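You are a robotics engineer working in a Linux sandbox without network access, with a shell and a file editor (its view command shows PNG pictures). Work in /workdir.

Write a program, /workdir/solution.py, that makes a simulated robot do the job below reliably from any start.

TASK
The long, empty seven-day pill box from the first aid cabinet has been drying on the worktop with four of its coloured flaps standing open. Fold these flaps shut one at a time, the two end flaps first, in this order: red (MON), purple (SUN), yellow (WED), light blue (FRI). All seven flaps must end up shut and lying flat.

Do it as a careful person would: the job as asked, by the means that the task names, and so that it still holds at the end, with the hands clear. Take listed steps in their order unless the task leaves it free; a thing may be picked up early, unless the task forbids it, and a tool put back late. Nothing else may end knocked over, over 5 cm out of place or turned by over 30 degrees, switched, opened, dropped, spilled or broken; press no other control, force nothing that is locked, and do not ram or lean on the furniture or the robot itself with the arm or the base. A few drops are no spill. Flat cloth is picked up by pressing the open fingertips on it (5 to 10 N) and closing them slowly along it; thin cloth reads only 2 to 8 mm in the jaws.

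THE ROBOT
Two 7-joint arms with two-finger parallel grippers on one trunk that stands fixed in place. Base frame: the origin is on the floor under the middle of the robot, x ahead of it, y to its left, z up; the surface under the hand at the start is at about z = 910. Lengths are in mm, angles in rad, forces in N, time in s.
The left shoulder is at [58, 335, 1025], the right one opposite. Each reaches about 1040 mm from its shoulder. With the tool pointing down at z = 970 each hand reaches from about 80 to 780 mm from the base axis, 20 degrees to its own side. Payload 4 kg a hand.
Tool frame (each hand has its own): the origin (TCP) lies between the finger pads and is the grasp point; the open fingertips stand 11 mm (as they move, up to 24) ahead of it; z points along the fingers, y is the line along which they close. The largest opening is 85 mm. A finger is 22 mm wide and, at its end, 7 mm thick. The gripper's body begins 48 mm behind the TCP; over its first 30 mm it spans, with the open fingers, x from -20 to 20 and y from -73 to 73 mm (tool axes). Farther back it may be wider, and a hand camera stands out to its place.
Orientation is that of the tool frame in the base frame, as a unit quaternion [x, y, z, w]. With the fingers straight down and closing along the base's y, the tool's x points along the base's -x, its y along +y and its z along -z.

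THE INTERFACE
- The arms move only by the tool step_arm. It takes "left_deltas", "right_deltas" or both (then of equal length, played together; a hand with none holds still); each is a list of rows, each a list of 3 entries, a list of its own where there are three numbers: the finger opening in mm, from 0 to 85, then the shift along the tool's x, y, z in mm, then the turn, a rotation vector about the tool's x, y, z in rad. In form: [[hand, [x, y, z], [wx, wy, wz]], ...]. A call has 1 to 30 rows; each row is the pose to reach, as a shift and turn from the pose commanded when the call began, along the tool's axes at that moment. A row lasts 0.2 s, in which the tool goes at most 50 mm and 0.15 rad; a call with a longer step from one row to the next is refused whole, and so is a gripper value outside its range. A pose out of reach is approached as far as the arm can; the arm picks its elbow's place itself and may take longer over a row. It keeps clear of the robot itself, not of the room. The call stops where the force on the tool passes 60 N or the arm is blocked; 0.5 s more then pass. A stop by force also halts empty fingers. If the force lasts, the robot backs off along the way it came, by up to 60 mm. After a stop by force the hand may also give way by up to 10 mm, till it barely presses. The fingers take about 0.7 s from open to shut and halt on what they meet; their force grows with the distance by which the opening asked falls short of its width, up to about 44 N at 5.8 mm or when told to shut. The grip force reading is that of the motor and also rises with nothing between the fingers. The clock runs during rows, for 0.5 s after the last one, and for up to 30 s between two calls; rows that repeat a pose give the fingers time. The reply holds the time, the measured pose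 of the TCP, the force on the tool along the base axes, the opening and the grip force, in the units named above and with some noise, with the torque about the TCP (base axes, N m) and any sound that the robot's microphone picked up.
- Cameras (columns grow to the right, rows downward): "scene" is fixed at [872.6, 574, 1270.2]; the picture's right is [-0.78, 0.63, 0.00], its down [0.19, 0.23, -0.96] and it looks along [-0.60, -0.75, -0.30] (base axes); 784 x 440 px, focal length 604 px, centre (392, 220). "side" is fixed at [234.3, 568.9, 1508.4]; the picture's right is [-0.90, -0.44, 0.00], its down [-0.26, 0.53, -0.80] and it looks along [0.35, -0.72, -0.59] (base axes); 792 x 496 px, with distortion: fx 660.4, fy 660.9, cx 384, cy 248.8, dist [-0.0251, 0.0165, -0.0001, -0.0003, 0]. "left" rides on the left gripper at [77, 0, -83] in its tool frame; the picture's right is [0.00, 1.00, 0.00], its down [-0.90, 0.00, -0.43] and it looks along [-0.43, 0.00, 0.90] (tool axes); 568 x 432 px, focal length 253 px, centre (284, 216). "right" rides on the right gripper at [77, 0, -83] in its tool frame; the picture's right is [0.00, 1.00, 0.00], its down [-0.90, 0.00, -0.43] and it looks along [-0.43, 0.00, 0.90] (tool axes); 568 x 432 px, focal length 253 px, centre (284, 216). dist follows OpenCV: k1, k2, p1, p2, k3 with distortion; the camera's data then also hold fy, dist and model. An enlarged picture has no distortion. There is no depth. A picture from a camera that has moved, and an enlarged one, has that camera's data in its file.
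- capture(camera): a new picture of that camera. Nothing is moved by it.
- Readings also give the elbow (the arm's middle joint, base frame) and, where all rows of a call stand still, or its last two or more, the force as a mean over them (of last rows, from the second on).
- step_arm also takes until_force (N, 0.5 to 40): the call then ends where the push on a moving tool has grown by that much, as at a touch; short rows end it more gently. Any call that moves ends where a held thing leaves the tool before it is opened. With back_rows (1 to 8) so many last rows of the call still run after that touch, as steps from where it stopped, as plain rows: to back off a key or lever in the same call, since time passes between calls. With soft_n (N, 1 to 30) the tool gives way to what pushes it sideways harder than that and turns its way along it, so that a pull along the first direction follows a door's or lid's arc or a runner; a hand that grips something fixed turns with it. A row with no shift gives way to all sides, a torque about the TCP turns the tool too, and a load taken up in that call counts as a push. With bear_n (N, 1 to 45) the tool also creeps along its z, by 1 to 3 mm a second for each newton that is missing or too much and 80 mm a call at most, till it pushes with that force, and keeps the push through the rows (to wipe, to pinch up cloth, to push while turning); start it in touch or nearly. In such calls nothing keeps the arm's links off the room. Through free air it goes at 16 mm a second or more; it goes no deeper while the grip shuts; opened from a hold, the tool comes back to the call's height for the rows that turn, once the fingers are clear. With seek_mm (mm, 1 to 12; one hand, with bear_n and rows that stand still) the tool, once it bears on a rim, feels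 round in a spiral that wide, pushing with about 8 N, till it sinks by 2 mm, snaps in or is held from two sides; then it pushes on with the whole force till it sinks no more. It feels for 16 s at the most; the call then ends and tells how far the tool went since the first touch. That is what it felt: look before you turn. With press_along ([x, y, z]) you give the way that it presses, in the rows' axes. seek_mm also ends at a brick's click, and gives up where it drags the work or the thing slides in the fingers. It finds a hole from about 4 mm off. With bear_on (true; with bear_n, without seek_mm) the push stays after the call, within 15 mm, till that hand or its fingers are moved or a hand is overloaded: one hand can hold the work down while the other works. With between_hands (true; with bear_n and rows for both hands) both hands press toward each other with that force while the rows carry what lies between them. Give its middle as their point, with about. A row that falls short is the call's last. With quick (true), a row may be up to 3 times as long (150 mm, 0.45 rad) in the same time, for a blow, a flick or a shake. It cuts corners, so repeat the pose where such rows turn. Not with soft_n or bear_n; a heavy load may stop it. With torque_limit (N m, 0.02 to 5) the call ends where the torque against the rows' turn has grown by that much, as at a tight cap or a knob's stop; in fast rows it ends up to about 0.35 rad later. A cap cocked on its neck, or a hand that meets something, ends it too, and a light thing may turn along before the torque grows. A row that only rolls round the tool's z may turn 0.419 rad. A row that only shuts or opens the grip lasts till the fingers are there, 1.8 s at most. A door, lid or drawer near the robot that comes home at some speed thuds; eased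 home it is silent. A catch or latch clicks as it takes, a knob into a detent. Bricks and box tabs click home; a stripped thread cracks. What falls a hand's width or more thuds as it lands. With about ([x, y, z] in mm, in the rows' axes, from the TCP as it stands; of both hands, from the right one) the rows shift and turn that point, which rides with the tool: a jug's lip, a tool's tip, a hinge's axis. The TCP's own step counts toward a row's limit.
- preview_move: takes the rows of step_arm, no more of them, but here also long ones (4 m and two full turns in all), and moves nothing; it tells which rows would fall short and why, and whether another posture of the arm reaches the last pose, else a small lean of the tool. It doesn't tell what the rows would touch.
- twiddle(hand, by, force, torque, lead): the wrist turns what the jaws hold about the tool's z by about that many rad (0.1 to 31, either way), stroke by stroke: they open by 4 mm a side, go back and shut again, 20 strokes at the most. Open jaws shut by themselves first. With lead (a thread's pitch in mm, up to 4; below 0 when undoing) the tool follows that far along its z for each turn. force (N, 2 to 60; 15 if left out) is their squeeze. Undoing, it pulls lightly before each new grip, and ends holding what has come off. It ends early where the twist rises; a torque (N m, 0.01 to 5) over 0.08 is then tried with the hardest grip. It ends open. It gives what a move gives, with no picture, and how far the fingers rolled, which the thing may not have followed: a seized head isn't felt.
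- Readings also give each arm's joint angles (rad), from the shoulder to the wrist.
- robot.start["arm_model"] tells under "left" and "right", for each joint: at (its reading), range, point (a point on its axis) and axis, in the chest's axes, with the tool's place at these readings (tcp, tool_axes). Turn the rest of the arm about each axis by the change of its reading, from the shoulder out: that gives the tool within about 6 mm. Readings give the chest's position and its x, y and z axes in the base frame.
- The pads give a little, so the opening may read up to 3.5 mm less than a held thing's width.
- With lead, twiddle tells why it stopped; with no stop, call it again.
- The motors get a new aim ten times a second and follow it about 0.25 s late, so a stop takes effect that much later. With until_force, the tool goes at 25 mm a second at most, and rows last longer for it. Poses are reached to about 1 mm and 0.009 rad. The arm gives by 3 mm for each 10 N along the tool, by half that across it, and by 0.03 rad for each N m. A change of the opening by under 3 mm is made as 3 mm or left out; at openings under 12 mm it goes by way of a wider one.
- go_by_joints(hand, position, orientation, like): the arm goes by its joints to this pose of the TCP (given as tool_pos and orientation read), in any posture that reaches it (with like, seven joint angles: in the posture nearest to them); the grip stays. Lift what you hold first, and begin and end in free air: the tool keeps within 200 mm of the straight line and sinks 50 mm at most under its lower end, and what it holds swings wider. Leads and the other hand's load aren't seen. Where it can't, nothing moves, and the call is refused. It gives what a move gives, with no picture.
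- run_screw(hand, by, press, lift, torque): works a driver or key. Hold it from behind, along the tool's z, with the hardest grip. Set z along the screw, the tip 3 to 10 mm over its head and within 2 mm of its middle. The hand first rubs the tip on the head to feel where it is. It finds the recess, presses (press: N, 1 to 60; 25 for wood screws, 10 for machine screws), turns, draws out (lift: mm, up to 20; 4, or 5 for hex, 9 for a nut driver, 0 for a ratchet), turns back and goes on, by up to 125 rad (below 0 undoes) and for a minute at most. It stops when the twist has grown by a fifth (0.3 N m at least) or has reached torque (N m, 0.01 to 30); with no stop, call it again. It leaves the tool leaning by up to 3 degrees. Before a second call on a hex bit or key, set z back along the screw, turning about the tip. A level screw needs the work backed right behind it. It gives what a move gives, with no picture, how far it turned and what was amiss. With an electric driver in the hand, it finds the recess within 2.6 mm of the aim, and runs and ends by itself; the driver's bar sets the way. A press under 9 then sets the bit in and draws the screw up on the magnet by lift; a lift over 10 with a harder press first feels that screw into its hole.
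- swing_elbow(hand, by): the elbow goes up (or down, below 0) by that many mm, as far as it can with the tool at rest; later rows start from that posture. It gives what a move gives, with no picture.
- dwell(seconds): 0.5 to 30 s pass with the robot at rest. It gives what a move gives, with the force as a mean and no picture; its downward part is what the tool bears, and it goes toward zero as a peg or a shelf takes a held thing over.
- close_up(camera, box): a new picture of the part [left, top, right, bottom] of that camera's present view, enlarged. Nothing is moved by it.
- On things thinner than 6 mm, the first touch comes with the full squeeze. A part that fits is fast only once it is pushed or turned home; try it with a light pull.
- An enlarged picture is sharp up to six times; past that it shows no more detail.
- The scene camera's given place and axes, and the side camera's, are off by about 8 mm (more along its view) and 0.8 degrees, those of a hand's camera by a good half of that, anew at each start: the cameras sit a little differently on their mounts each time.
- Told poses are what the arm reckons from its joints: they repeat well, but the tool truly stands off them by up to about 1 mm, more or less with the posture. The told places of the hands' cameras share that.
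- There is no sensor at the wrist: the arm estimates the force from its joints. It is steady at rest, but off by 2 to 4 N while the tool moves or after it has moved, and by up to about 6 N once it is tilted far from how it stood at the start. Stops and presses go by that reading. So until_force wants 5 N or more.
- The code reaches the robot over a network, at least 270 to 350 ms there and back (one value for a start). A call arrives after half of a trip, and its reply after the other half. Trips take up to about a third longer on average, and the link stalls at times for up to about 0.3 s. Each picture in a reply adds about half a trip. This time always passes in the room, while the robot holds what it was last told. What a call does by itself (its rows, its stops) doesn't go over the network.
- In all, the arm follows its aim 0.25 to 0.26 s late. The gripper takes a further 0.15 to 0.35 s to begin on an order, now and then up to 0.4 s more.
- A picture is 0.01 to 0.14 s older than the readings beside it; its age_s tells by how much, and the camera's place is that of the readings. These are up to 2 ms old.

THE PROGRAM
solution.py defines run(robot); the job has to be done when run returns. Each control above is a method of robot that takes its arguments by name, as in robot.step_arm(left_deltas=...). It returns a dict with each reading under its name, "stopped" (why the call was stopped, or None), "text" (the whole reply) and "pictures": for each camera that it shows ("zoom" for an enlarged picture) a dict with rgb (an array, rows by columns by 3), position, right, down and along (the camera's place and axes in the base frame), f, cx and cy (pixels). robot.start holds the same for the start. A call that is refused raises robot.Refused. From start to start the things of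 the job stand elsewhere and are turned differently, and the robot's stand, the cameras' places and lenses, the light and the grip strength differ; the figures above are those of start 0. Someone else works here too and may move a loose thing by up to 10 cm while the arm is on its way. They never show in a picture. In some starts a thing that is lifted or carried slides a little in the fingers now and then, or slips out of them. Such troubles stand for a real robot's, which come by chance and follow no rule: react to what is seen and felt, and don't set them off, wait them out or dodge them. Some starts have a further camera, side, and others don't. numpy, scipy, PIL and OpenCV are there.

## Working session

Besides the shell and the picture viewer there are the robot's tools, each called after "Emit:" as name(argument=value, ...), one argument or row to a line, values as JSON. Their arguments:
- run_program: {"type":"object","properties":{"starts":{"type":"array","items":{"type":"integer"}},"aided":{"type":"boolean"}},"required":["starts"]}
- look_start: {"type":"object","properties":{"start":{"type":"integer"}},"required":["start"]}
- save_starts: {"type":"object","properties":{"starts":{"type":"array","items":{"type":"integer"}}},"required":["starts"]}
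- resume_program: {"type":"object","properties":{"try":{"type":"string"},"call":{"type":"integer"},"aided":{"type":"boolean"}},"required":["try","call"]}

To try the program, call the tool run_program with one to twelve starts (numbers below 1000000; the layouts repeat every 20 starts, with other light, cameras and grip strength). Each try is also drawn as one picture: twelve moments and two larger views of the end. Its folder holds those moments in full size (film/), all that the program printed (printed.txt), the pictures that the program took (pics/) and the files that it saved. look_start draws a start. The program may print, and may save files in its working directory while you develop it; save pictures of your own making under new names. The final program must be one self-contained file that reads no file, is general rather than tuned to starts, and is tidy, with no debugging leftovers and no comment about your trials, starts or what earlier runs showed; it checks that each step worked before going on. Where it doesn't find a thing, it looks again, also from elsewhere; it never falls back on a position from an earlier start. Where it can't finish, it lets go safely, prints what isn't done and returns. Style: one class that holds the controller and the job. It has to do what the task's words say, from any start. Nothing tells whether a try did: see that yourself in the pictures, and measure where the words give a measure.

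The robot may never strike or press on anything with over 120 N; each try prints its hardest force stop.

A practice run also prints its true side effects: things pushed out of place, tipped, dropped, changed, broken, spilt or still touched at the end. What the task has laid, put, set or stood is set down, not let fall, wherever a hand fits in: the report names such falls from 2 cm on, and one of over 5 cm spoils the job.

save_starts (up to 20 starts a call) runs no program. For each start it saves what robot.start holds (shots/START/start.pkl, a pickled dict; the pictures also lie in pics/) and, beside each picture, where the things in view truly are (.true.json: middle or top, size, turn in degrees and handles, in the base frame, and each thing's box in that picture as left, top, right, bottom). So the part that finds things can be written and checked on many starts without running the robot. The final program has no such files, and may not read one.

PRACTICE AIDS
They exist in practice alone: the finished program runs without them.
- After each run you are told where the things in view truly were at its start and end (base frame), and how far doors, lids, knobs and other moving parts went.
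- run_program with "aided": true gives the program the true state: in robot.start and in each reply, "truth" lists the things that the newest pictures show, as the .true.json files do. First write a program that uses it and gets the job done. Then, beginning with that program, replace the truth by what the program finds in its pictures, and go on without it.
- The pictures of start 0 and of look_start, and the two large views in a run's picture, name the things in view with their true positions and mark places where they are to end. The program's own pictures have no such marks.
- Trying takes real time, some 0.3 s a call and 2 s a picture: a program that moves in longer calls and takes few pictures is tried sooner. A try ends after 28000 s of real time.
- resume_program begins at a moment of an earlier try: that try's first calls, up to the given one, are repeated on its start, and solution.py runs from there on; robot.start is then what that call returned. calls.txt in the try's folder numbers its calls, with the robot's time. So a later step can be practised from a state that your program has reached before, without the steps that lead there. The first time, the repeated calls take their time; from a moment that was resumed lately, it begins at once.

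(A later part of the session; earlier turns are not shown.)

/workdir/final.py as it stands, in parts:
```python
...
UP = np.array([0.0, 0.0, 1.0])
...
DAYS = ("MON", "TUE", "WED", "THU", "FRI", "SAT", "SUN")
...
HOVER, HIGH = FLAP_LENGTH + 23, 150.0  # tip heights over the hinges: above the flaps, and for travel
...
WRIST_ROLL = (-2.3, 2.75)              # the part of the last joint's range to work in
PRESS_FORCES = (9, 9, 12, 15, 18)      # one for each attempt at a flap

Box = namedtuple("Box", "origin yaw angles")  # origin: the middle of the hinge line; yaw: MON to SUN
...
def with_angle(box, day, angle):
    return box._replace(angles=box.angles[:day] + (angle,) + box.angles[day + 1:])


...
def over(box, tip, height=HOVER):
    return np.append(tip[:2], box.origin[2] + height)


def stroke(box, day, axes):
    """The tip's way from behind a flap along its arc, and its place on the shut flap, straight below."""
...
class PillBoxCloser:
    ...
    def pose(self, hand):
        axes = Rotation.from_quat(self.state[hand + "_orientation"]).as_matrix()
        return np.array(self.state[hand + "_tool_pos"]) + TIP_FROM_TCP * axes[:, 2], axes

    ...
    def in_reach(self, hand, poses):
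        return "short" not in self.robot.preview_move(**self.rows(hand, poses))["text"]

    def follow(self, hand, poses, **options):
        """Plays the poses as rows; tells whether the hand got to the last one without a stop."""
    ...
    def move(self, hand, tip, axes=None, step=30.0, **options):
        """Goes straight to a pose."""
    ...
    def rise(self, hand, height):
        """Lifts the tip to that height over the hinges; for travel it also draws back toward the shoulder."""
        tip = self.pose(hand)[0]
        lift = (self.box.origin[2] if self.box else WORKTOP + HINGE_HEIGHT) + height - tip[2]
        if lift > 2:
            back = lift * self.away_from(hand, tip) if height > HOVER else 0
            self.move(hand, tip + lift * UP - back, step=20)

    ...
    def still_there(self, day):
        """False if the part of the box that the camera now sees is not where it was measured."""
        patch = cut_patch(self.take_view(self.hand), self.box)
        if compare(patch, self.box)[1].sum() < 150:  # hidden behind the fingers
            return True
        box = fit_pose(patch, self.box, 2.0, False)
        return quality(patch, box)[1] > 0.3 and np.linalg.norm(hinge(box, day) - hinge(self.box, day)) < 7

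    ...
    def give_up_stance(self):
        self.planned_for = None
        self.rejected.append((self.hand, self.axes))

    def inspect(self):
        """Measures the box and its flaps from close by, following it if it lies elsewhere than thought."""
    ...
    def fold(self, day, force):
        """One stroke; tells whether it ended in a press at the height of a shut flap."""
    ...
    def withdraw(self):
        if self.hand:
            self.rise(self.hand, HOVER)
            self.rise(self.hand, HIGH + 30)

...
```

View /workdir/runs/010_start114/film.png

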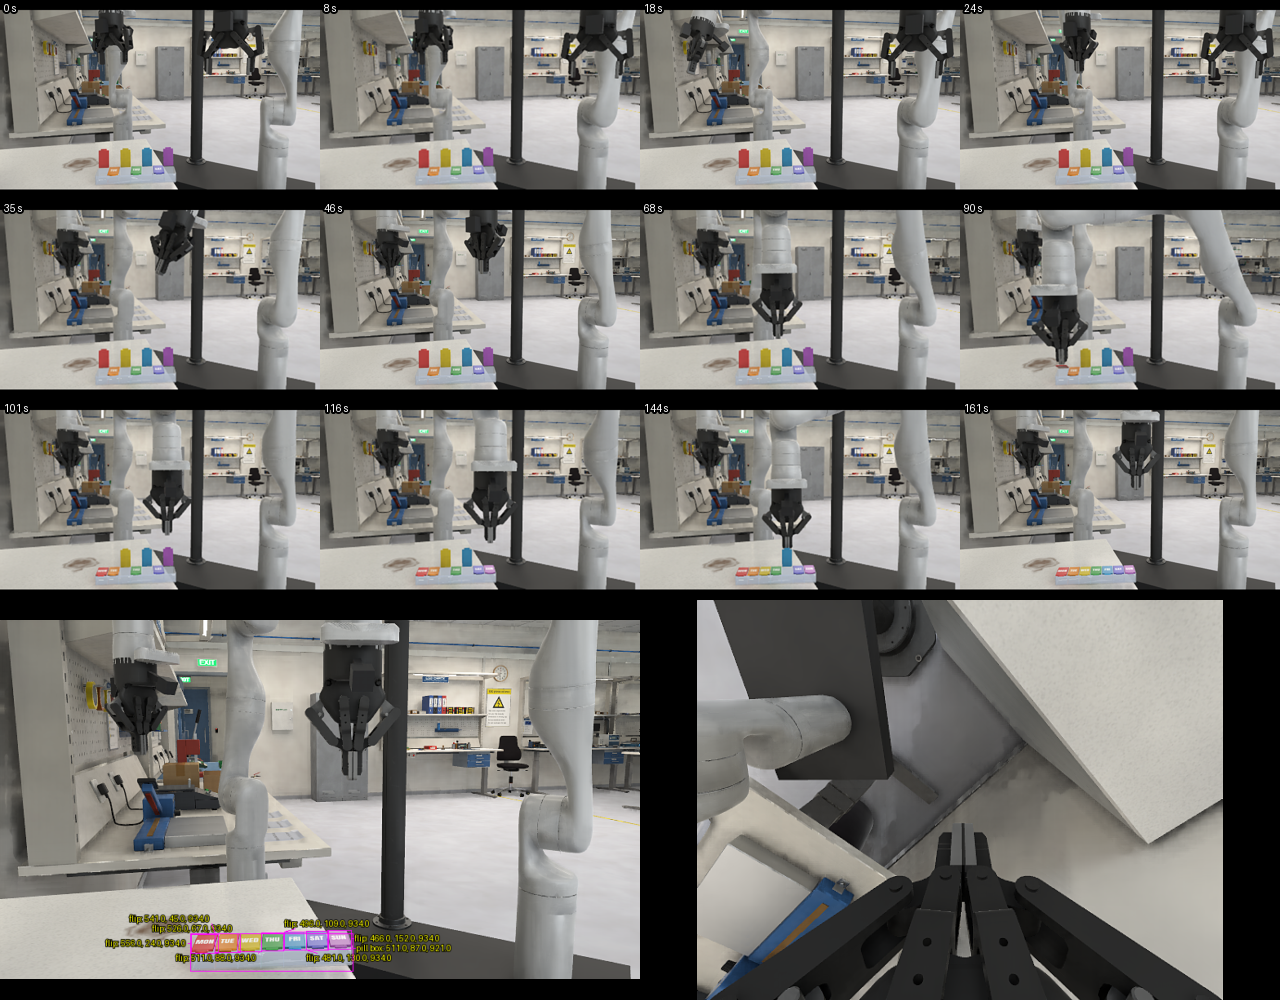

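```bash
cd /workdir && sed -n '/^class PillBoxCloser/,$p' final.py; awk 'length>120{print FILENAME": "FNR" "length}' final.py; python3 -m pyflakes final.py 2>&1 | head
```

```text
class PillBoxCloser:
    """The controller and the job."""

    def __init__(self, robot):
        self.robot, self.state = robot, robot.start
        self.opening = {hand: min(robot.start[hand + "_width"], 85) for hand in HANDS}
        self.box = None            # the latest estimate
        self.hand = None           # the working hand
        self.axes = None           # its tool axes in the work
        self.planned_for = None    # the estimate for which those were chosen
        self.rejected = []         # pairs of hand and tool axes with which the arm could not follow
        self.misses = 0            # looks that did not show what was expected
        self.mount_error = {}      # how far each hand's camera is off its told place, in tool axes
        self.done = []

    # ---- Moving ----

    def pose(self, hand):
        axes = Rotation.from_quat(self.state[hand + "_orientation"]).as_matrix()
        return np.array(self.state[hand + "_tool_pos"]) + TIP_FROM_TCP * axes[:, 2], axes

    def shoulder(self, hand):
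        model = self.robot.start["arm_model"][hand]
        return np.array(self.state["chest position"]) + np.array(model["point"][1]) @ np.array(self.state["chest axes"])

    def away_from(self, hand, place):
        """The level direction from the hand's shoulder to a place."""
        direction = (place - self.shoulder(hand)) * (1, 1, 0)
        return direction / np.linalg.norm(direction)

    def joint_sense(self, hand, joint):
        """1 if the joint, in the start posture, turns left-handed about the downward direction, else -1."""
        return np.sign(self.robot.start["arm_model"][hand]["axis"][joint][2])

    def wrist_roll(self, hand, tip, axes):
        """The last joint's angle for this pose, with the elbow up."""
        left = np.cross(UP, self.away_from(hand, tip - WRIST_BEHIND_TIP * axes[:, 2]))
        return self.joint_sense(hand, 6) * np.arctan2(axes[:, 0] @ left, -axes[:, 1] @ left)

    def rows(self, hand, poses):
        start_tip, start_axes = self.pose(hand)
        rows = []
        for tip, axes in poses:
            shift = start_axes.T @ (tip - start_tip - TIP_FROM_TCP * (axes[:, 2] - start_axes[:, 2]))
            turn = Rotation.from_matrix(start_axes.T @ axes).as_rotvec()
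            rows.append([self.opening[hand], shift.tolist(), turn.tolist()])
        return {hand + "_deltas": rows}

    def in_reach(self, hand, poses):
        return "short" not in self.robot.preview_move(**self.rows(hand, poses))["text"]

    def follow(self, hand, poses, **options):
        """Plays the poses as rows; tells whether the hand got to the last one without a stop."""
        for first in range(0, len(poses), 24):
            part = poses[first:first + 24]
            self.state = self.robot.step_arm(**self.rows(hand, part), **options)
            if self.state["stopped"] or np.linalg.norm(self.pose(hand)[0] - part[-1][0]) > 5:
                return False
        return True

    def move(self, hand, tip, axes=None, step=30.0, **options):
        """Goes straight to a pose."""
        start_tip, start_axes = self.pose(hand)
        turn = Rotation.from_matrix(start_axes.T @ (start_axes if axes is None else axes)).as_rotvec()
        count = 1 + int(max(np.linalg.norm(tip - start_tip) / step, np.linalg.norm(turn) / 0.1))
        poses = [(start_tip + s * (tip - start_tip), start_axes @ Rotation.from_rotvec(s * turn).as_matrix())
                 for s in np.arange(1, count + 1) / count]
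        return self.follow(hand, poses, **options)

    def rise(self, hand, height):
        """Lifts the tip to that height over the hinges; for travel it also draws back toward the shoulder."""
        tip = self.pose(hand)[0]
        lift = (self.box.origin[2] if self.box else WORKTOP + HINGE_HEIGHT) + height - tip[2]
        if lift > 2:
            back = lift * self.away_from(hand, tip) if height > HOVER else 0
            self.move(hand, tip + lift * UP - back, step=20)

    def travel(self, hand, tip, axes):
        """Goes to a high pose with the fingers closed, ending with the elbow up; tells whether it got there."""
        self.rise(hand, HOVER)
        self.rise(hand, HIGH - 25)
        if self.opening[hand]:
            self.opening[hand] = 0
            self.follow(hand, [self.pose(hand)] * 3)
        out = self.away_from(hand, tip)
        bearing = self.joint_sense(hand, 0) * np.arctan2(out[1], out[0])
        like = [bearing - 0.3, 0.5, -0.4, 1.3, 0.2, 1.4 - np.arcsin(axes[:, 2] @ out), self.wrist_roll(hand, tip, axes)]
        try:
            self.state = self.robot.go_by_joints(hand=hand, position=(tip - TIP_FROM_TCP * axes[:, 2]).tolist(),
                                                 orientation=Rotation.from_matrix(axes).as_quat().tolist(),
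                                                 like=[float(angle) for angle in like])
        except self.robot.Refused:
            return False
        return np.linalg.norm(self.pose(hand)[0] - tip) < 5

    def make_way_for(self, hand):
        """Parks the other hand in front of its own shoulder, unless it is already that far out."""
        other = "left" if hand == "right" else "right"
        shoulder = self.shoulder(other)
        side = np.sign(shoulder[1])
        if side * (self.pose(other)[0][1] - shoulder[1]) > 0 and other != self.hand:
            return
        park = shoulder + (270, 15 * side, 110)
        self.rise(other, HOVER)
        if other == self.hand or not self.move(other, park):
            self.travel(other, park, attitude(np.zeros(3), -side * np.pi / 2))

    # ---- Looking ----

    def take_view(self, camera):
        picture = self.robot.capture(camera=camera)["pictures"][camera]
        error = self.pose(camera)[1] @ self.mount_error[camera] if camera in self.mount_error else 0.0
        return read_picture(picture, error)

    def best_sighting(self, views):
        angles = self.box.angles if self.box else tuple(OPEN if day in ORDER else 0 for day in range(7))
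        height = self.box.origin[2] if self.box else WORKTOP + HINGE_HEIGHT
        sightings = [found for found in (locate(view, angles, height, False) for view in views) if found]
        rating, box = max(sightings, key=lambda found: found[0], default=(0, None))
        return box if rating > 4.4 else None

    def search(self):
        """Finds the box roughly: in new pictures of all cameras, else from lookouts over the worktop."""
        cameras = list(self.robot.start["pictures"])
        box = self.best_sighting(self.take_view(camera) for camera in cameras)
        if box:
            return box
        for hand, (distance, lean, bearing) in itertools.product(
                HANDS, ((430, 0.4, 0.6), (430, 0.4, 0.2), (400, 0.0, 0.7))):
            shoulder = self.shoulder(hand)
            bearing *= -np.sign(shoulder[1])
            out = np.array([np.cos(bearing), np.sin(bearing), 0])
            heading = bearing + 2.6 * self.joint_sense(hand, 6)
            self.make_way_for(hand)
            if self.travel(hand, shoulder + distance * out + 130 * UP, attitude(lean * np.cross(out, UP), heading)):
                self.hand, self.planned_for = hand, None
                box = self.best_sighting(self.take_view(camera) for camera in cameras)
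                if box:
                    return box
        raise RuntimeError("the pill box was not found")

    def measure(self):
        """The box as the working hand's camera sees it now, or None."""
        found = locate(self.take_view(self.hand), self.box.angles, self.box.origin[2], True)
        return found[1] if found else None

    def still_there(self, day):
        """False if the part of the box that the camera now sees is not where it was measured."""
        patch = cut_patch(self.take_view(self.hand), self.box)
        if compare(patch, self.box)[1].sum() < 150:  # hidden behind the fingers
            return True
        box = fit_pose(patch, self.box, 2.0, False)
        return quality(patch, box)[1] > 0.3 and np.linalg.norm(hinge(box, day) - hinge(self.box, day)) < 7

    def look_with(self, axes, height=HOVER):
        """Takes the camera to where it sees the whole box; after a miss, to a somewhat different place."""
        tip = viewpoint(self.box, axes, height, aside=(0, 30, -30)[self.misses % 3])
        return self.in_reach(self.hand, [(tip, axes)]) and self.move(self.hand, tip, axes)

    def calibrate(self):
        """Finds the camera's mounting error from how the box seems to shift as the hand turns and leans."""
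        hand, axes = self.hand, self.axes
        out = self.away_from(hand, self.box.origin)
        roll = np.sign(self.state[hand + "_joint angles"][6]) * self.joint_sense(hand, 6)
        lean = 0.4 if axes[:, 2] @ out < 0.3 else -0.3
        turned = axes @ Rotation.from_rotvec([0, 0, roll]).as_matrix()
        leant = Rotation.from_rotvec(lean * np.cross(out, UP)).as_matrix() @ axes
        sightings = []
        for looking in (turned, leant, axes):
            box = self.measure() if self.look_with(looking, HOVER + 15) else None
            if box:
                sightings.append((self.pose(hand)[1], box.origin))
        if not box or apart(box, self.box) > 4:
            return False
        # Unknowns: the true origin, then the error. Weak priors stand in for views that are missing.
        left = [np.hstack([np.eye(3), looking]) for looking, _ in sightings]
        right = [origin for _, origin in sightings]
        left += [np.eye(6)[3:] / [[5], [5], [9]], np.eye(6)[2:3] / 4]
        right += [np.zeros(3), [(WORKTOP + HINGE_HEIGHT) / 4]]
        solution = np.linalg.lstsq(np.vstack(left), np.concatenate(right), rcond=None)[0]
        self.box, self.mount_error[hand] = box._replace(origin=solution[:3]), solution[3:]
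        return True

    # ---- Taking up position ----

    def stance_cost(self, hand, axes):
        """How awkward it is to fold all flaps with this hand held this way; None if it can't be done."""
        places = extremes(self.box, axes)
        stretch = np.linalg.norm(places - WRIST_BEHIND_TIP * axes[:, 2] - self.shoulder(hand), axis=1).max()
        if (stretch > STRETCH[1]
                or not all(WRIST_ROLL[0] < self.wrist_roll(hand, tip, axes) < WRIST_ROLL[1] for tip in places[::4])
                or any(hand == other and np.allclose(axes, tried, atol=0.1) for other, tried in self.rejected)):
            return None
        room = min(room_to_work(self.box, axes), GAP)
        distance = np.linalg.norm(self.shoulder(hand) - self.box.origin) - 100 * (hand == self.hand)
        return distance / 500 + max(stretch - STRETCH[0], 0) / 200 - room / 12 if room > 3 else None

    def stances(self):
        """The workable pairs of hand and tool axes, the best first: upright, the camera in front of the box."""
        rated = []
        for hand, lean, roll in itertools.product(HANDS, np.radians(range(0, 56, 5)), np.radians(range(-180, 180, 15))):
            out = self.away_from(hand, self.box.origin)
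            axes = attitude(lean * np.cross(out, UP), self.box.yaw - np.pi / 2 + roll)
            cost = self.stance_cost(hand, axes)
            if cost is not None:
                rated.append((cost + lean + 0.15 * abs(roll), hand, axes))
        return [stance[1:] for stance in sorted(rated, key=lambda stance: stance[0])]

    def take_stance(self):
        """Chooses the hand and how to hold it, and brings it high over the box."""
        for hand, axes in self.stances()[:12]:
            self.make_way_for(hand)
            out = self.away_from(hand, self.box.origin)
            tip = viewpoint(self.box, axes) - 60 * out
            tip[2] = max(tip[2], self.box.origin[2] + HIGH)
            if self.travel(hand, tip, axes):
                self.hand, self.axes = hand, axes
                if self.in_reach(hand, [(place + 10 * out, axes) for place in extremes(self.box, axes)]):
                    self.planned_for = self.box
                    return
        raise RuntimeError("neither hand can reach the flaps")

    def give_up_stance(self):
        self.planned_for = None
        self.rejected.append((self.hand, self.axes))

    def inspect(self):
        """Measures the box and its flaps from close by, following it if it lies elsewhere than thought."""
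        for _ in range(16):
            in_position = self.planned_for and apart(self.planned_for, self.box) < 35
            if not in_position:
                self.take_stance()
            elif not self.look_with(self.axes):
                self.give_up_stance()
                continue
            before, seen = self.box, self.measure()
            self.misses += not seen
            self.box = seen or self.search()
            if in_position and seen and apart(before, seen) < 10:
                if self.hand in self.mount_error or self.calibrate():
                    return
        raise RuntimeError("the pill box could not be measured")

    # ---- The job ----

    def fold(self, day, force):
        """One stroke; tells whether it ended in a press at the height of a shut flap."""
        hand, axes = self.hand, self.axes
        arc, pressed = stroke(self.box, day, axes)
        if not self.move(hand, over(self.box, arc[0]), axes):
            self.give_up_stance()
            return False
        if not self.still_there(day):
            return False
        home = False
        if (self.move(hand, arc[0], axes, step=5, until_force=force) and self.still_there(day)
                and self.follow(hand, [(tip, axes) for tip in arc[1:]], until_force=force)):
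            self.move(hand, pressed - 14 * UP, axes, step=1.6, until_force=force)
            home = -7 < self.pose(hand)[0][2] - pressed[2] < 5
            self.box = with_angle(self.box, day, 0)
        self.rise(hand, HOVER)
        return home

    def shut(self, day):
        pressed = False
        for force in PRESS_FORCES:
            pressed = self.fold(day, force) or pressed
            self.inspect()
            if pressed and self.box.angles[day] == 0:
                self.done.append(day)
                print(DAYS[day], "is shut")
                return
            self.misses += 1
        raise RuntimeError("the %s flap would not shut" % DAYS[day])

    def withdraw(self):
        if self.hand:
            self.rise(self.hand, HOVER)
            self.rise(self.hand, HIGH + 30)

    def run(self):
        try:
            self.box = self.best_sighting(map(read_picture, self.robot.start["pictures"].values())) or self.search()
            self.inspect()
            for day in ORDER:
                self.shut(day)
            for day in range(7):
                if self.box.angles[day]:
                    self.shut(day)
            if any(self.box.angles):
                raise RuntimeError("not all flaps stay shut")
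            print("All seven flaps are shut and lie flat.")
        except (RuntimeError, self.robot.Refused) as problem:
            left = [DAYS[day] for day in range(7)
                    if (day in ORDER and day not in self.done) or (self.box and self.box.angles[day])]
            print("Not finished: %s. Not known to be shut: %s." % (problem, ", ".join(left)))
        self.withdraw()


def run(robot):
    PillBoxCloser(robot).run()
python3.13: No module named pyflakes
```

```bash
cd /workdir && python3 - <<'E'
s=open('final.py').read()
old=s[s.index("    def fold(self, day, force):"):s.index("    def withdraw(self):")]
new='''    def fold(self, day, force):
        """One stroke; tells whether it ended in a press at the height of a shut flap."""
        hand, axes = self.hand, self.axes
        arc, pressed = stroke(self.box, day, axes)
        above, beyond = over(self.box, arc[0]), pressed - OVERTRAVEL * UP
        if not (self.in_reach(hand, [(tip, axes) for tip in (above, arc[0], beyond)]) and self.move(hand, above, axes)):
            self.give_up_stance()
            return False
        if not self.still_there(day):
            return False
        home = False
        if (self.move(hand, arc[0], axes, step=5, until_force=force) and self.still_there(day)
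                and self.follow(hand, [(tip, axes) for tip in arc[1:]], until_force=force)):
            self.move(hand, beyond, axes, step=1.6, until_force=force)
            home = -OVERTRAVEL / 2 < self.pose(hand)[0][2] - pressed[2] < 5
            self.box = with_angle(self.box, day, 0)
        self.rise(hand, HOVER)
        return home

    def shut(self, day):
        """Folds a flap until it has been felt to go home and is seen to lie flat."""
        felt_home = False
        for force in PRESS_FORCES:
            felt_home = self.fold(day, force) or felt_home
            self.inspect()
            if felt_home and self.box.angles[day] == 0:
                self.done.append(day)
                print(DAYS[day], "is shut")
                return
            self.misses += 1
        raise RuntimeError("the %s flap would not shut" % DAYS[day])

'''
s=s.replace(old,new)
s=s.replace("PRESS_FORCES = (9, 9, 12, 15, 18)      # one for each attempt at a flap\n",
"OVERTRAVEL = 14.0                      # how far below a shut flap a press aims\nPRESS_FORCES = (9, 9, 12, 12, 15, 18)  # one for each attempt at a flap\n")
open('final.py','w').write(s)
E
awk 'length>120{print FILENAME": "FNR" "length}' final.py; cp final.py solution.py; python3 -c "import solution"; grep -nE "open\(|pickle|truth|dprint" solution.py; md5sum solution.py
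```

```text
8f9fa513d386a78d6182b684785e7c70  solution.py
```

Emit:
run_program(
  starts=[1209,3413,5618,7808,9011,11216,13417,15619,17802,20007],
  aided=false,
)

```text
start 1209: the program ran to its end; ended at 126 s after 66 calls; force stops 0; side effects: none; picture: runs/011_start1209/film.png
truly, at the start (base frame, mm): flip middle [801.0, 6.0, 955.0], turned to 100.0 degrees (shut 0.0, open 125.0); flip middle [849.0, -143.0, 955.0], turned to 100.0 degrees (shut 0.0, open 125.0); flip middle [817.0, -44.0, 955.0], turned to 100.0 degrees (shut 0.0, open 125.0); flip middle [833.0, -94.0, 955.0], turned to 100.0 degrees (shut 0.0, open 125.0); sponge middle [693.0, 85.0, 926.0]
truly, at the end (base frame, mm): flip middle [776.0, -3.0, 934.0], turned to -0.0 degrees (shut 0.0, open 125.0); flip middle [823.0, -151.0, 934.0], turned to -0.0 degrees (shut 0.0, open 125.0); flip middle [792.0, -52.0, 934.0], turned to -0.0 degrees (shut 0.0, open 125.0); flip middle [807.0, -102.0, 934.0], turned to -0.0 degrees (shut 0.0, open 125.0); flip middle [799.0, -77.0, 934.0], turned to -0.0 degrees (shut 0.0, open 125.0); flip middle [815.0, -126.0, 934.0], turned to -0.0 degrees (shut 0.0, open 125.0); flip middle [784.0, -27.0, 934.0], turned to -0.0 degrees (shut 0.0, open 125.0); pill box middle [800.0, -77.0, 921.0], turned -72.0 degrees; sponge middle [693.0, 85.0, 926.0]; top drawer middle [590.0, -65.0, 787.0], slid to 0.0 (shut 0.0, open 475.0)
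truly, parts that move: flip turns from 0 (shut) to 125 (open) degrees: 100 at the start, -0 to 100 on the way, -0 at the end; flip turns from 0 (shut) to 125 (open) degrees: 100 at the start, -0 to 100 on the way, -0 at the end; flip turns from 0 (shut) to 125 (open) degrees: 100 at the start, -0 to 100 on the way, -0 at the end; flip turns from 0 (shut) to 125 (open) degrees: 100 at the start, -0 to 100 on the way, -0 at the end; flip turns from 0 (shut) to 125 (open) degrees: -0 at the start, -0 to -0 on the way, -0 at the end; flip turns from 0 (shut) to 125 (open) degrees: -0 at the start, -0 to -0 on the way, -0 at the end; flip turns from 0 (shut) to 125 (open) degrees: -0 at the start, -0 to -0 on the way, -0 at the end; top drawer slides from 0 (shut) to 475 (open) mm: 0 at the start, 0 to 0 on the way, 0 at the end
MON is shut
SUN is shut
WED is shut
FRI is shut
All seven flaps are shut and lie flat.

start 3413: the program ran to its end; ended at 122 s after 66 calls; force stops 0; side effects: none; picture: runs/011_start3413/film.png
truly, at the start (base frame, mm): flip middle [752.0, -74.0, 955.0], turned to 100.0 degrees (shut 0.0, open 125.0); flip middle [833.0, -208.0, 955.0], turned to 100.0 degrees (shut 0.0, open 125.0); flip middle [779.0, -119.0, 955.0], turned to 100.0 degrees (shut 0.0, open 125.0); flip middle [806.0, -163.0, 955.0], turned to 100.0 degrees (shut 0.0, open 125.0)
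truly, at the end (base frame, mm): flip middle [730.0, -88.0, 934.0], turned to -0.0 degrees (shut 0.0, open 125.0); flip middle [810.0, -221.0, 934.0], turned to -0.0 degrees (shut 0.0, open 125.0); flip middle [756.0, -132.0, 934.0], turned to -0.0 degrees (shut 0.0, open 125.0); flip middle [783.0, -177.0, 934.0], turned to -0.0 degrees (shut 0.0, open 125.0); flip middle [743.0, -110.0, 934.0], turned to -0.0 degrees (shut 0.0, open 125.0); flip middle [770.0, -155.0, 934.0], turned to -0.0 degrees (shut 0.0, open 125.0); flip middle [797.0, -199.0, 934.0], turned to -0.0 degrees (shut 0.0, open 125.0); pill box middle [771.0, -154.0, 921.0], turned -59.0 degrees; top drawer middle [661.0, 6.0, 787.0], slid to 0.0 (shut 0.0, open 475.0); sponge middle [764.0, 156.0, 926.0]
truly, parts that move: flip turns from 0 (shut) to 125 (open) degrees: 100 at the start, -0 to 100 on the way, -0 at the end; flip turns from 0 (shut) to 125 (open) degrees: 100 at the start, -0 to 100 on the way, -0 at the end; flip turns from 0 (shut) to 125 (open) degrees: 100 at the start, -0 to 100 on the way, -0 at the end; flip turns from 0 (shut) to 125 (open) degrees: 100 at the start, -0 to 100 on the way, -0 at the end; flip turns from 0 (shut) to 125 (open) degrees: -0 at the start, -0 to -0 on the way, -0 at the end; flip turns from 0 (shut) to 125 (open) degrees: -0 at the start, -0 to -0 on the way, -0 at the end; flip turns from 0 (shut) to 125 (open) degrees: -0 at the start, -0 to -0 on the way, -0 at the end; top drawer slides from 0 (shut) to 475 (open) mm: 0 at the start, 0 to 0 on the way, 0 at the end
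MON is shut
SUN is shut
WED is shut
FRI is shut
All seven flaps are shut and lie flat.

start 5618: the program ran to its end; ended at 121 s after 62 calls; force stops 0; side effects: none; picture: runs/011_start5618/film.png
truly, at the start (base frame, mm): flip middle [801.0, -245.0, 955.0], turned to 100.0 degrees (shut 0.0, open 125.0); flip middle [656.0, -188.0, 955.0], turned to 100.0 degrees (shut 0.0, open 125.0); flip middle [752.0, -226.0, 955.0], turned to 100.0 degrees (shut 0.0, open 125.0); flip middle [704.0, -207.0, 955.0], turned to 100.0 degrees (shut 0.0, open 125.0); sponge middle [764.0, 85.0, 926.0]; flip middle [689.0, -173.0, 934.0], turned to -0.0 degrees (shut 0.0, open 125.0); top drawer middle [661.0, -65.0, 787.0], slid to 0.0 (shut 0.0, open 475.0); flip middle [738.0, -192.0, 934.0], turned to -0.0 degrees (shut 0.0, open 125.0); pill box middle [738.0, -193.0, 921.0], turned 159.0 degrees
truly, at the end (base frame, mm): flip middle [812.0, -219.0, 934.0], turned to -0.0 degrees (shut 0.0, open 125.0); flip middle [667.0, -162.0, 934.0], turned to -0.0 degrees (shut 0.0, open 125.0); flip middle [764.0, -200.0, 934.0], turned to -0.0 degrees (shut 0.0, open 125.0); flip middle [715.0, -181.0, 934.0], turned to -0.0 degrees (shut 0.0, open 125.0); flip middle [691.0, -172.0, 934.0], turned to -0.0 degrees (shut 0.0, open 125.0); flip middle [739.0, -191.0, 934.0], turned to -0.0 degrees (shut 0.0, open 125.0); pill box middle [739.0, -191.0, 921.0], turned 159.0 degrees; flip middle [788.0, -209.0, 934.0], turned to -0.0 degrees (shut 0.0, open 125.0); top drawer middle [661.0, -65.0, 787.0], slid to 0.0 (shut 0.0, open 475.0); sponge middle [764.0, 85.0, 926.0]
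truly, parts that move: flip turns from 0 (shut) to 125 (open) degrees: 100 at the start, 100 to 100 on the way, 100 at the end; flip turns from 0 (shut) to 125 (open) degrees: 100 at the start, 100 to 100 on the way, 100 at the end; flip turns from 0 (shut) to 125 (open) degrees: 100 at the start, 100 to 100 on the way, 100 at the end; flip turns from 0 (shut) to 125 (open) degrees: 100 at the start, 100 to 100 on the way, 100 at the end; flip turns from 0 (shut) to 125 (open) degrees: -0 at the start, -0 to -0 on the way, -0 at the end; top drawer slides from 0 (shut) to 475 (open) mm: 0 at the start, 0 to 0 on the way, 0 at the end; flip turns from 0 (shut) to 125 (open) degrees: -0 at the start, -0 to -0 on the way, -0 at the end; flip turns from 0 (shut) to 125 (open) degrees: -0 at the start, -0 to -0 on the way, -0 at the end
MON is shut
SUN is shut
WED is shut
FRI is shut
All seven flaps are shut and lie flat.

start 7808: the program ran to its end; ended at 118 s after 62 calls; force stops 0; side effects: none; picture: runs/011_start7808/film.png
truly, at the start (base frame, mm): flip middle [651.0, -93.0, 955.0], turned to 100.0 degrees (shut 0.0, open 125.0); flip middle [603.0, 56.0, 955.0], turned to 100.0 degrees (shut 0.0, open 125.0); flip middle [635.0, -43.0, 955.0], turned to 100.0 degrees (shut 0.0, open 125.0); flip middle [619.0, 6.0, 955.0], turned to 100.0 degrees (shut 0.0, open 125.0); flip middle [636.0, 39.0, 934.0], turned to -0.0 degrees (shut 0.0, open 125.0); flip middle [668.0, -60.0, 934.0], turned to -0.0 degrees (shut 0.0, open 125.0); flip middle [652.0, -10.0, 934.0], turned to -0.0 degrees (shut 0.0, open 125.0); pill box middle [651.0, -11.0, 921.0], turned 108.0 degrees; sponge middle [764.0, 85.0, 926.0]; top drawer middle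 [661.0, -65.0, 787.0], slid to 0.0 (shut 0.0, open 475.0)
truly, at the end (base frame, mm): flip middle [678.0, -84.0, 934.0], turned to -0.0 degrees (shut 0.0, open 125.0); flip middle [630.0, 64.0, 934.0], turned to -0.0 degrees (shut 0.0, open 125.0); flip middle [662.0, -35.0, 934.0], turned to -0.0 degrees (shut 0.0, open 125.0); flip middle [646.0, 15.0, 934.0], turned to -0.0 degrees (shut 0.0, open 125.0); flip middle [654.0, -10.0, 934.0], turned to -0.0 degrees (shut 0.0, open 125.0); flip middle [670.0, -59.0, 934.0], turned to -0.0 degrees (shut 0.0, open 125.0); flip middle [638.0, 40.0, 934.0], turned to -0.0 degrees (shut 0.0, open 125.0); pill box middle [653.0, -10.0, 921.0], turned 108.0 degrees; sponge middle [764.0, 85.0, 926.0]; top drawer middle [661.0, -65.0, 787.0], slid to 0.0 (shut 0.0, open 475.0)
truly, parts that move: flip turns from 0 (shut) to 125 (open) degrees: 100 at the start, 100 to 100 on the way, 100 at the end; flip turns from 0 (shut) to 125 (open) degrees: 100 at the start, 100 to 100 on the way, 100 at the end; flip turns from 0 (shut) to 125 (open) degrees: 100 at the start, 100 to 100 on the way, 100 at the end; flip turns from 0 (shut) to 125 (open) degrees: 100 at the start, 100 to 100 on the way, 100 at the end; flip turns from 0 (shut) to 125 (open) degrees: -0 at the start, -0 to -0 on the way, -0 at the end; flip turns from 0 (shut) to 125 (open) degrees: -0 at the start, -0 to -0 on the way, -0 at the end; flip turns from 0 (shut) to 125 (open) degrees: -0 at the start, -0 to -0 on the way, -0 at the end; top drawer slides from 0 (shut) to 475 (open) mm: 0 at the start, 0 to 0 on the way, 0 at the end
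MON is shut
SUN is shut
WED is shut
FRI is shut
All seven flaps are shut and lie flat.

start 9011: the program ran to its end; ended at 114 s after 62 calls; force stops 0; side effects: none; picture: runs/011_start9011/film.png
truly, at the start (base frame, mm): flip middle [439.0, -94.0, 955.0], turned to 100.0 degrees (shut 0.0, open 125.0); flip middle [530.0, -221.0, 955.0], turned to 100.0 degrees (shut 0.0, open 125.0); flip middle [470.0, -137.0, 955.0], turned to 100.0 degrees (shut 0.0, open 125.0); flip middle [500.0, -179.0, 955.0], turned to 100.0 degrees (shut 0.0, open 125.0); flip middle [433.0, -131.0, 934.0], turned to -0.0 degrees (shut 0.0, open 125.0); flip middle [463.0, -173.0, 934.0], turned to -0.0 degrees (shut 0.0, open 125.0); pill box middle [464.0, -173.0, 921.0], turned -55.0 degrees; flip middle [493.0, -216.0, 934.0], turned to -0.0 degrees (shut 0.0, open 125.0); sponge middle [764.0, 85.0, 926.0]; top drawer middle [661.0, -65.0, 787.0], slid to 0.0 (shut 0.0, open 475.0)
truly, at the end (base frame, mm): flip middle [418.0, -110.0, 934.0], turned to -0.0 degrees (shut 0.0, open 125.0); flip middle [508.0, -237.0, 934.0], turned to -0.0 degrees (shut 0.0, open 125.0); flip middle [448.0, -152.0, 934.0], turned to -0.0 degrees (shut 0.0, open 125.0); flip middle [478.0, -195.0, 934.0], turned to -0.0 degrees (shut 0.0, open 125.0); flip middle [463.0, -174.0, 934.0], turned to -0.0 degrees (shut 0.0, open 125.0); flip middle [433.0, -131.0, 934.0], turned to -0.0 degrees (shut 0.0, open 125.0); flip middle [493.0, -216.0, 934.0], turned to -0.0 degrees (shut 0.0, open 125.0); pill box middle [463.0, -173.0, 921.0], turned -55.0 degrees
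truly, parts that move: flip turns from 0 (shut) to 125 (open) degrees: 100 at the start, 100 to 100 on the way, 100 at the end; flip turns from 0 (shut) to 125 (open) degrees: 100 at the start, 100 to 100 on the way, 100 at the end; flip turns from 0 (shut) to 125 (open) degrees: 100 at the start, 100 to 100 on the way, 100 at the end; flip turns from 0 (shut) to 125 (open) degrees: 100 at the start, -0 to 100 on the way, -0 at the end; flip turns from 0 (shut) to 125 (open) degrees: -0 at the start, -0 to -0 on the way, -0 at the end; flip turns from 0 (shut) to 125 (open) degrees: -0 at the start, -0 to -0 on the way, -0 at the end; flip turns from 0 (shut) to 125 (open) degrees: -0 at the start, -0 to -0 on the way, -0 at the end; top drawer slides from 0 (shut) to 475 (open) mm: 0 at the start, 0 to 0 on the way, 0 at the end
MON is shut
SUN is shut
WED is shut
FRI is shut
All seven flaps are shut and lie flat.

start 11216: the program ran to its end; ended at 112 s after 62 calls; force stops 0; side effects: none; picture: runs/011_start11216/film.png
truly, at the start (base frame, mm): flip middle [574.0, 159.0, 955.0], turned to 100.0 degrees (shut 0.0, open 125.0); flip middle [530.0, 10.0, 955.0], turned to 100.0 degrees (shut 0.0, open 125.0); flip middle [559.0, 109.0, 955.0], turned to 100.0 degrees (shut 0.0, open 125.0); flip middle [545.0, 60.0, 955.0], turned to 100.0 degrees (shut 0.0, open 125.0); flip middle [512.0, 42.0, 934.0], turned to -0.0 degrees (shut 0.0, open 125.0); flip middle [527.0, 92.0, 934.0], turned to -0.0 degrees (shut 0.0, open 125.0); pill box middle [528.0, 92.0, 921.0], turned -107.0 degrees; flip middle [541.0, 142.0, 934.0], turned to -0.0 degrees (shut 0.0, open 125.0); top drawer middle [661.0, 5.0, 787.0], slid to 0.0 (shut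 0.0, open 475.0); sponge middle [764.0, 155.0, 926.0]
truly, at the end (base frame, mm): flip middle [548.0, 167.0, 934.0], turned to -0.0 degrees (shut 0.0, open 125.0); flip middle [504.0, 17.0, 934.0], turned to -0.0 degrees (shut 0.0, open 125.0); flip middle [533.0, 117.0, 934.0], turned to -0.0 degrees (shut 0.0, open 125.0); flip middle [519.0, 67.0, 934.0], turned to -0.0 degrees (shut 0.0, open 125.0); flip middle [541.0, 142.0, 934.0], turned to -0.0 degrees (shut 0.0, open 125.0); flip middle [526.0, 92.0, 934.0], turned to -0.0 degrees (shut 0.0, open 125.0); flip middle [511.0, 42.0, 934.0], turned to -0.0 degrees (shut 0.0, open 125.0); pill box middle [527.0, 92.0, 921.0], turned -106.0 degrees; sponge middle [764.0, 155.0, 926.0]
truly, parts that move: flip turns from 0 (shut) to 125 (open) degrees: 100 at the start, 100 to 100 on the way, 100 at the end; flip turns from 0 (shut) to 125 (open) degrees: 100 at the start, -0 to 100 on the way, -0 at the end; flip turns from 0 (shut) to 125 (open) degrees: 100 at the start, 100 to 100 on the way, 100 at the end; flip turns from 0 (shut) to 125 (open) degrees: 100 at the start, -0 to 100 on the way, -0 at the end; flip turns from 0 (shut) to 125 (open) degrees: -0 at the start, -0 to -0 on the way, -0 at the end; flip turns from 0 (shut) to 125 (open) degrees: -0 at the start, -0 to -0 on the way, -0 at the end; flip turns from 0 (shut) to 125 (open) degrees: -0 at the start, -0 to -0 on the way, -0 at the end; top drawer slides from 0 (shut) to 475 (open) mm: 0 at the start, 0 to 0 on the way, 0 at the end
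MON is shut
SUN is shut
WED is shut
FRI is shut
All seven flaps are shut and lie flat.

start 13417: the program ran to its end; ended at 112 s after 62 calls; force stops 0; side effects: none; picture: runs/011_start13417/film.png
truly, at the start (base frame, mm): flip middle [628.0, 121.0, 955.0], turned to 100.0 degrees (shut 0.0, open 125.0); flip middle [605.0, -33.0, 955.0], turned to 100.0 degrees (shut 0.0, open 125.0); flip middle [620.0, 70.0, 955.0], turned to 100.0 degrees (shut 0.0, open 125.0); flip middle [613.0, 19.0, 955.0], turned to 100.0 degrees (shut 0.0, open 125.0); flip middle [583.0, -3.0, 934.0], turned to -0.0 degrees (shut 0.0, open 125.0); flip middle [590.0, 48.0, 934.0], turned to -0.0 degrees (shut 0.0, open 125.0); pill box middle [591.0, 48.0, 921.0], turned -98.0 degrees; flip middle [598.0, 100.0, 934.0], turned to -0.0 degrees (shut 0.0, open 125.0); top drawer middle [661.0, 5.0, 787.0], slid to 0.0 (shut 0.0, open 475.0); sponge middle [764.0, 155.0, 926.0]
truly, at the end (base frame, mm): flip middle [601.0, 125.0, 934.0], turned to -0.0 degrees (shut 0.0, open 125.0); flip middle [578.0, -29.0, 934.0], turned to -0.0 degrees (shut 0.0, open 125.0); flip middle [594.0, 74.0, 934.0], turned to -0.0 degrees (shut 0.0, open 125.0); flip middle [586.0, 22.0, 934.0], turned to -0.0 degrees (shut 0.0, open 125.0); flip middle [597.0, 99.0, 934.0], turned to -0.0 degrees (shut 0.0, open 125.0); flip middle [590.0, 48.0, 934.0], turned to -0.0 degrees (shut 0.0, open 125.0); pill box middle [591.0, 48.0, 921.0], turned -98.0 degrees; flip middle [582.0, -3.0, 934.0], turned to -0.0 degrees (shut 0.0, open 125.0); sponge middle [764.0, 155.0, 926.0]; top drawer middle [661.0, 5.0, 787.0], slid to 0.0 (shut 0.0, open 475.0)
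truly, parts that move: flip turns from 0 (shut) to 125 (open) degrees: 100 at the start, -0 to 100 on the way, -0 at the end; flip turns from 0 (shut) to 125 (open) degrees: 100 at the start, 100 to 100 on the way, 100 at the end; flip turns from 0 (shut) to 125 (open) degrees: 100 at the start, 100 to 100 on the way, 100 at the end; flip turns from 0 (shut) to 125 (open) degrees: 100 at the start, -0 to 100 on the way, -0 at the end; flip turns from 0 (shut) to 125 (open) degrees: -0 at the start, -0 to -0 on the way, -0 at the end; flip turns from 0 (shut) to 125 (open) degrees: -0 at the start, -0 to -0 on the way, -0 at the end; flip turns from 0 (shut) to 125 (open) degrees: -0 at the start, -0 to -0 on the way, -0 at the end; top drawer slides from 0 (shut) to 475 (open) mm: 0 at the start, 0 to 0 on the way, 0 at the end
MON is shut
SUN is shut
WED is shut
FRI is shut
All seven flaps are shut and lie flat.

start 15619: the program ran to its end; ended at 113 s after 62 calls; force stops 0; side effects: none; picture: runs/011_start15619/film.png
truly, at the start (base frame, mm): flip middle [594.0, -226.0, 955.0], turned to 100.0 degrees (shut 0.0, open 125.0); flip middle [538.0, -81.0, 955.0], turned to 100.0 degrees (shut 0.0, open 125.0); flip middle [575.0, -178.0, 955.0], turned to 100.0 degrees (shut 0.0, open 125.0); flip middle [557.0, -129.0, 955.0], turned to 100.0 degrees (shut 0.0, open 125.0); flip middle [591.0, -144.0, 934.0], turned to -0.0 degrees (shut 0.0, open 125.0); flip middle [609.0, -192.0, 934.0], turned to -0.0 degrees (shut 0.0, open 125.0); flip middle [572.0, -95.0, 934.0], turned to -0.0 degrees (shut 0.0, open 125.0); pill box middle [590.0, -144.0, 921.0], turned 111.0 degrees
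truly, at the end (base frame, mm): flip middle [619.0, -216.0, 934.0], turned to -0.0 degrees (shut 0.0, open 125.0); flip middle [563.0, -71.0, 934.0], turned to -0.0 degrees (shut 0.0, open 125.0); flip middle [601.0, -168.0, 934.0], turned to -0.0 degrees (shut 0.0, open 125.0); flip middle [582.0, -119.0, 934.0], turned to -0.0 degrees (shut 0.0, open 125.0); flip middle [591.0, -144.0, 934.0], turned to -0.0 degrees (shut 0.0, open 125.0); flip middle [573.0, -95.0, 934.0], turned to -0.0 degrees (shut 0.0, open 125.0); flip middle [610.0, -192.0, 934.0], turned to -0.0 degrees (shut 0.0, open 125.0); pill box middle [590.0, -144.0, 921.0], turned 111.0 degrees
truly, parts that move: flip turns from 0 (shut) to 125 (open) degrees: 100 at the start, 100 to 100 on the way, 100 at the end; flip turns from 0 (shut) to 125 (open) degrees: 100 at the start, 100 to 100 on the way, 100 at the end; flip turns from 0 (shut) to 125 (open) degrees: 100 at the start, 100 to 100 on the way, 100 at the end; flip turns from 0 (shut) to 125 (open) degrees: 100 at the start, 100 to 100 on the way, 100 at the end; flip turns from 0 (shut) to 125 (open) degrees: -0 at the start, -0 to -0 on the way, -0 at the end; flip turns from 0 (shut) to 125 (open) degrees: -0 at the start, -0 to -0 on the way, -0 at the end; flip turns from 0 (shut) to 125 (open) degrees: -0 at the start, -0 to -0 on the way, -0 at the end; top drawer slides from 0 (shut) to 475 (open) mm: 0 at the start, 0 to 0 on the way, 0 at the end
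MON is shut
SUN is shut
WED is shut
FRI is shut
All seven flaps are shut and lie flat.

start 17802: the program ran to its end; ended at 113 s after 62 calls; force stops 0; side effects: none; picture: runs/011_start17802/film.png
truly, at the start (base frame, mm): flip middle [404.0, -141.0, 955.0], turned to 100.0 degrees (shut 0.0, open 125.0); flip middle [288.0, -37.0, 955.0], turned to 100.0 degrees (shut 0.0, open 125.0); flip middle [365.0, -106.0, 955.0], turned to 100.0 degrees (shut 0.0, open 125.0); flip middle [326.0, -72.0, 955.0], turned to 100.0 degrees (shut 0.0, open 125.0); flip middle [325.0, -35.0, 934.0], turned to -0.0 degrees (shut 0.0, open 125.0); flip middle [363.0, -69.0, 934.0], turned to -0.0 degrees (shut 0.0, open 125.0); flip middle [402.0, -104.0, 934.0], turned to -0.0 degrees (shut 0.0, open 125.0); pill box middle [363.0, -70.0, 921.0], turned 138.0 degrees; sponge middle [728.0, 120.0, 926.0]
truly, at the end (base frame, mm): flip middle [422.0, -121.0, 934.0], turned to -0.0 degrees (shut 0.0, open 125.0); flip middle [306.0, -17.0, 934.0], turned to -0.0 degrees (shut 0.0, open 125.0); flip middle [383.0, -86.0, 934.0], turned to -0.0 degrees (shut 0.0, open 125.0); flip middle [344.0, -51.0, 934.0], turned to -0.0 degrees (shut 0.0, open 125.0); flip middle [364.0, -69.0, 934.0], turned to -0.0 degrees (shut 0.0, open 125.0); flip middle [325.0, -34.0, 934.0], turned to -0.0 degrees (shut 0.0, open 125.0); flip middle [403.0, -103.0, 934.0], turned to -0.0 degrees (shut 0.0, open 125.0); pill box middle [363.0, -70.0, 921.0], turned 138.0 degrees
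truly, parts that move: flip turns from 0 (shut) to 125 (open) degrees: 100 at the start, 100 to 100 on the way, 100 at the end; flip turns from 0 (shut) to 125 (open) degrees: 100 at the start, 100 to 100 on the way, 100 at the end; flip turns from 0 (shut) to 125 (open) degrees: 100 at the start, 100 to 100 on the way, 100 at the end; flip turns from 0 (shut) to 125 (open) degrees: 100 at the start, 100 to 100 on the way, 100 at the end; flip turns from 0 (shut) to 125 (open) degrees: -0 at the start, -0 to -0 on the way, -0 at the end; flip turns from 0 (shut) to 125 (open) degrees: -0 at the start, -0 to -0 on the way, -0 at the end; flip turns from 0 (shut) to 125 (open) degrees: -0 at the start, -0 to -0 on the way, -0 at the end; top drawer slides from 0 (shut) to 475 (open) mm: 0 at the start, 0 to 0 on the way, 0 at the end
MON is shut
SUN is shut
WED is shut
FRI is shut
All seven flaps are shut and lie flat.

start 20007: the program ran to its end; ended at 119 s after 62 calls; force stops 0; side effects: none; picture: runs/011_start20007/film.png
truly, at the start (base frame, mm): flip middle [511.0, 40.0, 955.0], turned to 100.0 degrees (shut 0.0, open 125.0); flip middle [477.0, 192.0, 955.0], turned to 100.0 degrees (shut 0.0, open 125.0); flip middle [500.0, 91.0, 955.0], turned to 100.0 degrees (shut 0.0, open 125.0); flip middle [488.0, 141.0, 955.0], turned to 100.0 degrees (shut 0.0, open 125.0); flip middle [531.0, 71.0, 934.0], turned to -0.0 degrees (shut 0.0, open 125.0); flip middle [509.0, 172.0, 934.0], turned to -0.0 degrees (shut 0.0, open 125.0); flip middle [520.0, 122.0, 934.0], turned to -0.0 degrees (shut 0.0, open 125.0); pill box middle [519.0, 122.0, 921.0], turned 103.0 degrees; top drawer middle [626.0, -30.0, 787.0], slid to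 0.0 (shut 0.0, open 475.0); sponge middle [728.0, 120.0, 926.0]
truly, at the end (base frame, mm): flip middle [538.0, 46.0, 934.0], turned to -0.0 degrees (shut 0.0, open 125.0); flip middle [504.0, 198.0, 934.0], turned to -0.0 degrees (shut 0.0, open 125.0); flip middle [526.0, 97.0, 934.0], turned to -0.0 degrees (shut 0.0, open 125.0); flip middle [515.0, 147.0, 934.0], turned to -0.0 degrees (shut 0.0, open 125.0); flip middle [510.0, 173.0, 934.0], turned to -0.0 degrees (shut 0.0, open 125.0); flip middle [521.0, 122.0, 934.0], turned to -0.0 degrees (shut 0.0, open 125.0); pill box middle [520.0, 122.0, 921.0], turned 102.0 degrees; flip middle [532.0, 71.0, 934.0], turned to -0.0 degrees (shut 0.0, open 125.0); sponge middle [728.0, 120.0, 926.0]
truly, parts that move: flip turns from 0 (shut) to 125 (open) degrees: 100 at the start, -0 to 100 on the way, -0 at the end; flip turns from 0 (shut) to 125 (open) degrees: 100 at the start, -0 to 100 on the way, -0 at the end; flip turns from 0 (shut) to 125 (open) degrees: 100 at the start, 100 to 100 on the way, 100 at the end; flip turns from 0 (shut) to 125 (open) degrees: 100 at the start, 100 to 100 on the way, 100 at the end; flip turns from 0 (shut) to 125 (open) degrees: -0 at the start, -0 to -0 on the way, -0 at the end; flip turns from 0 (shut) to 125 (open) degrees: -0 at the start, -0 to -0 on the way, -0 at the end; flip turns from 0 (shut) to 125 (open) degrees: -0 at the start, -0 to -0 on the way, -0 at the end; top drawer slides from 0 (shut) to 475 (open) mm: 0 at the start, 0 to 0 on the way, 0 at the end
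MON is shut
SUN is shut
WED is shut
FRI is shut
All seven flaps are shut and lie flat.
```

```bash
cd /workdir && ls runs/011_start5618/pics | head -40 | tr '\n' ' '; echo; cat > t_pivot.py <<'E'
import pickle,glob,json,numpy as np
for s in (101,102,103,104,105,106,107,110):
    tr0=sum([json.load(open(f))['things'] for f in glob.glob(f'shots/{s}/pics/*.true.json')],[])
    fl=[t for t in tr0 if t['name']=='flip']
    start={tuple(t['pivot']) for t in fl if t['centre'][2]>945}
    caps=pickle.load(open(f'runs/009_start{s}/caps.pkl','rb'))
    same={tuple(t['pivot']) for _,tr in caps for t in tr or [] if t['name']=='flip' and t['centre'][2]<940 and tuple(t['pivot']) in start}
    print(s,'opened flaps later seen shut at exactly the start pivot:',sorted(same))
E
python3 t_pivot.py
```

```text
000_left.json 000_left.png 000_right.json 000_right.png 000_scene.json 000_scene.png 000_side.json 000_side.png 007_right.json 007_right.png 010_right.json 010_right.png 014_right.json 014_right.png 018_right.json 018_right.png 021_right.json 021_right.png 025_right.json 025_right.png 027_right.json 027_right.png 035_right.json 035_right.png 039_right.json 039_right.png 041_right.json 041_right.png 050_right.json 050_right.png 053_right.json 053_right.png 056_right.json 056_right.png 064_right.json 064_right.png 067_right.json 067_right.png 070_right.json 070_right.png 
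101 opened flaps later seen shut at exactly the start pivot: [(371.0, 14.0, 933.0)]
102 opened flaps later seen shut at exactly the start pivot: []
103 opened flaps later seen shut at exactly the start pivot: [(374.0, 54.0, 933.0)]
104 opened flaps later seen shut at exactly the start pivot: []
105 opened flaps later seen shut at exactly the start pivot: []
106 opened flaps later seen shut at exactly the start pivot: [(606.0, -15.0, 933.0)]
107 opened flaps later seen shut at exactly the start pivot: [(482.0, 193.0, 933.0), (516.0, 41.0, 933.0)]
110 opened flaps later seen shut at exactly the start pivot: [(669.0, -143.0, 933.0)]
```

```bash
cd /workdir && cat > t_mont.py <<'E'
import sys,glob,numpy as np,cv2
from PIL import Image,ImageDraw
rows=[]
for d in sorted(glob.glob(f'runs/{sys.argv[1]}_*'),key=lambda d:int(d.split('start')[1])):
    P=[p for p in sorted(glob.glob(d+'/pics/*.png')) if not p.split('/')[-1].startswith('000')]
    row=[]
    for p in [P[i] for i in (-13,-10,-7,-4,-1)]:
        im=np.array(Image.open(p).convert('RGB')); h=cv2.cvtColor(im,cv2.COLOR_RGB2HSV)
        m=cv2.dilate(((h[...,1]>90)&(h[...,2]>110)).astype(np.uint8),np.ones((15,15),np.uint8))
        n,l,st,c=cv2.connectedComponentsWithStats(m); k=1+np.argmax(st[1:,4]); x,y=st[k,0]+st[k,2]//2,st[k,1]+st[k,3]//2
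        w=max(st[k,2],st[k,3]*2)//2+15
        t=Image.fromarray(im).crop((x-w,y-w//2,x+w,y+w//2)).resize((280,140),Image.LANCZOS)
        ImageDraw.Draw(t).text((2,2),d.split('start')[1],fill=(0,0,0)); row.append(np.array(t))
    rows.append(np.hstack(row))
Image.fromarray(np.vstack(rows)).save(f'v/order_{sys.argv[1]}.png')
E
python3 t_mont.py 011
```

```text
(no output)
```

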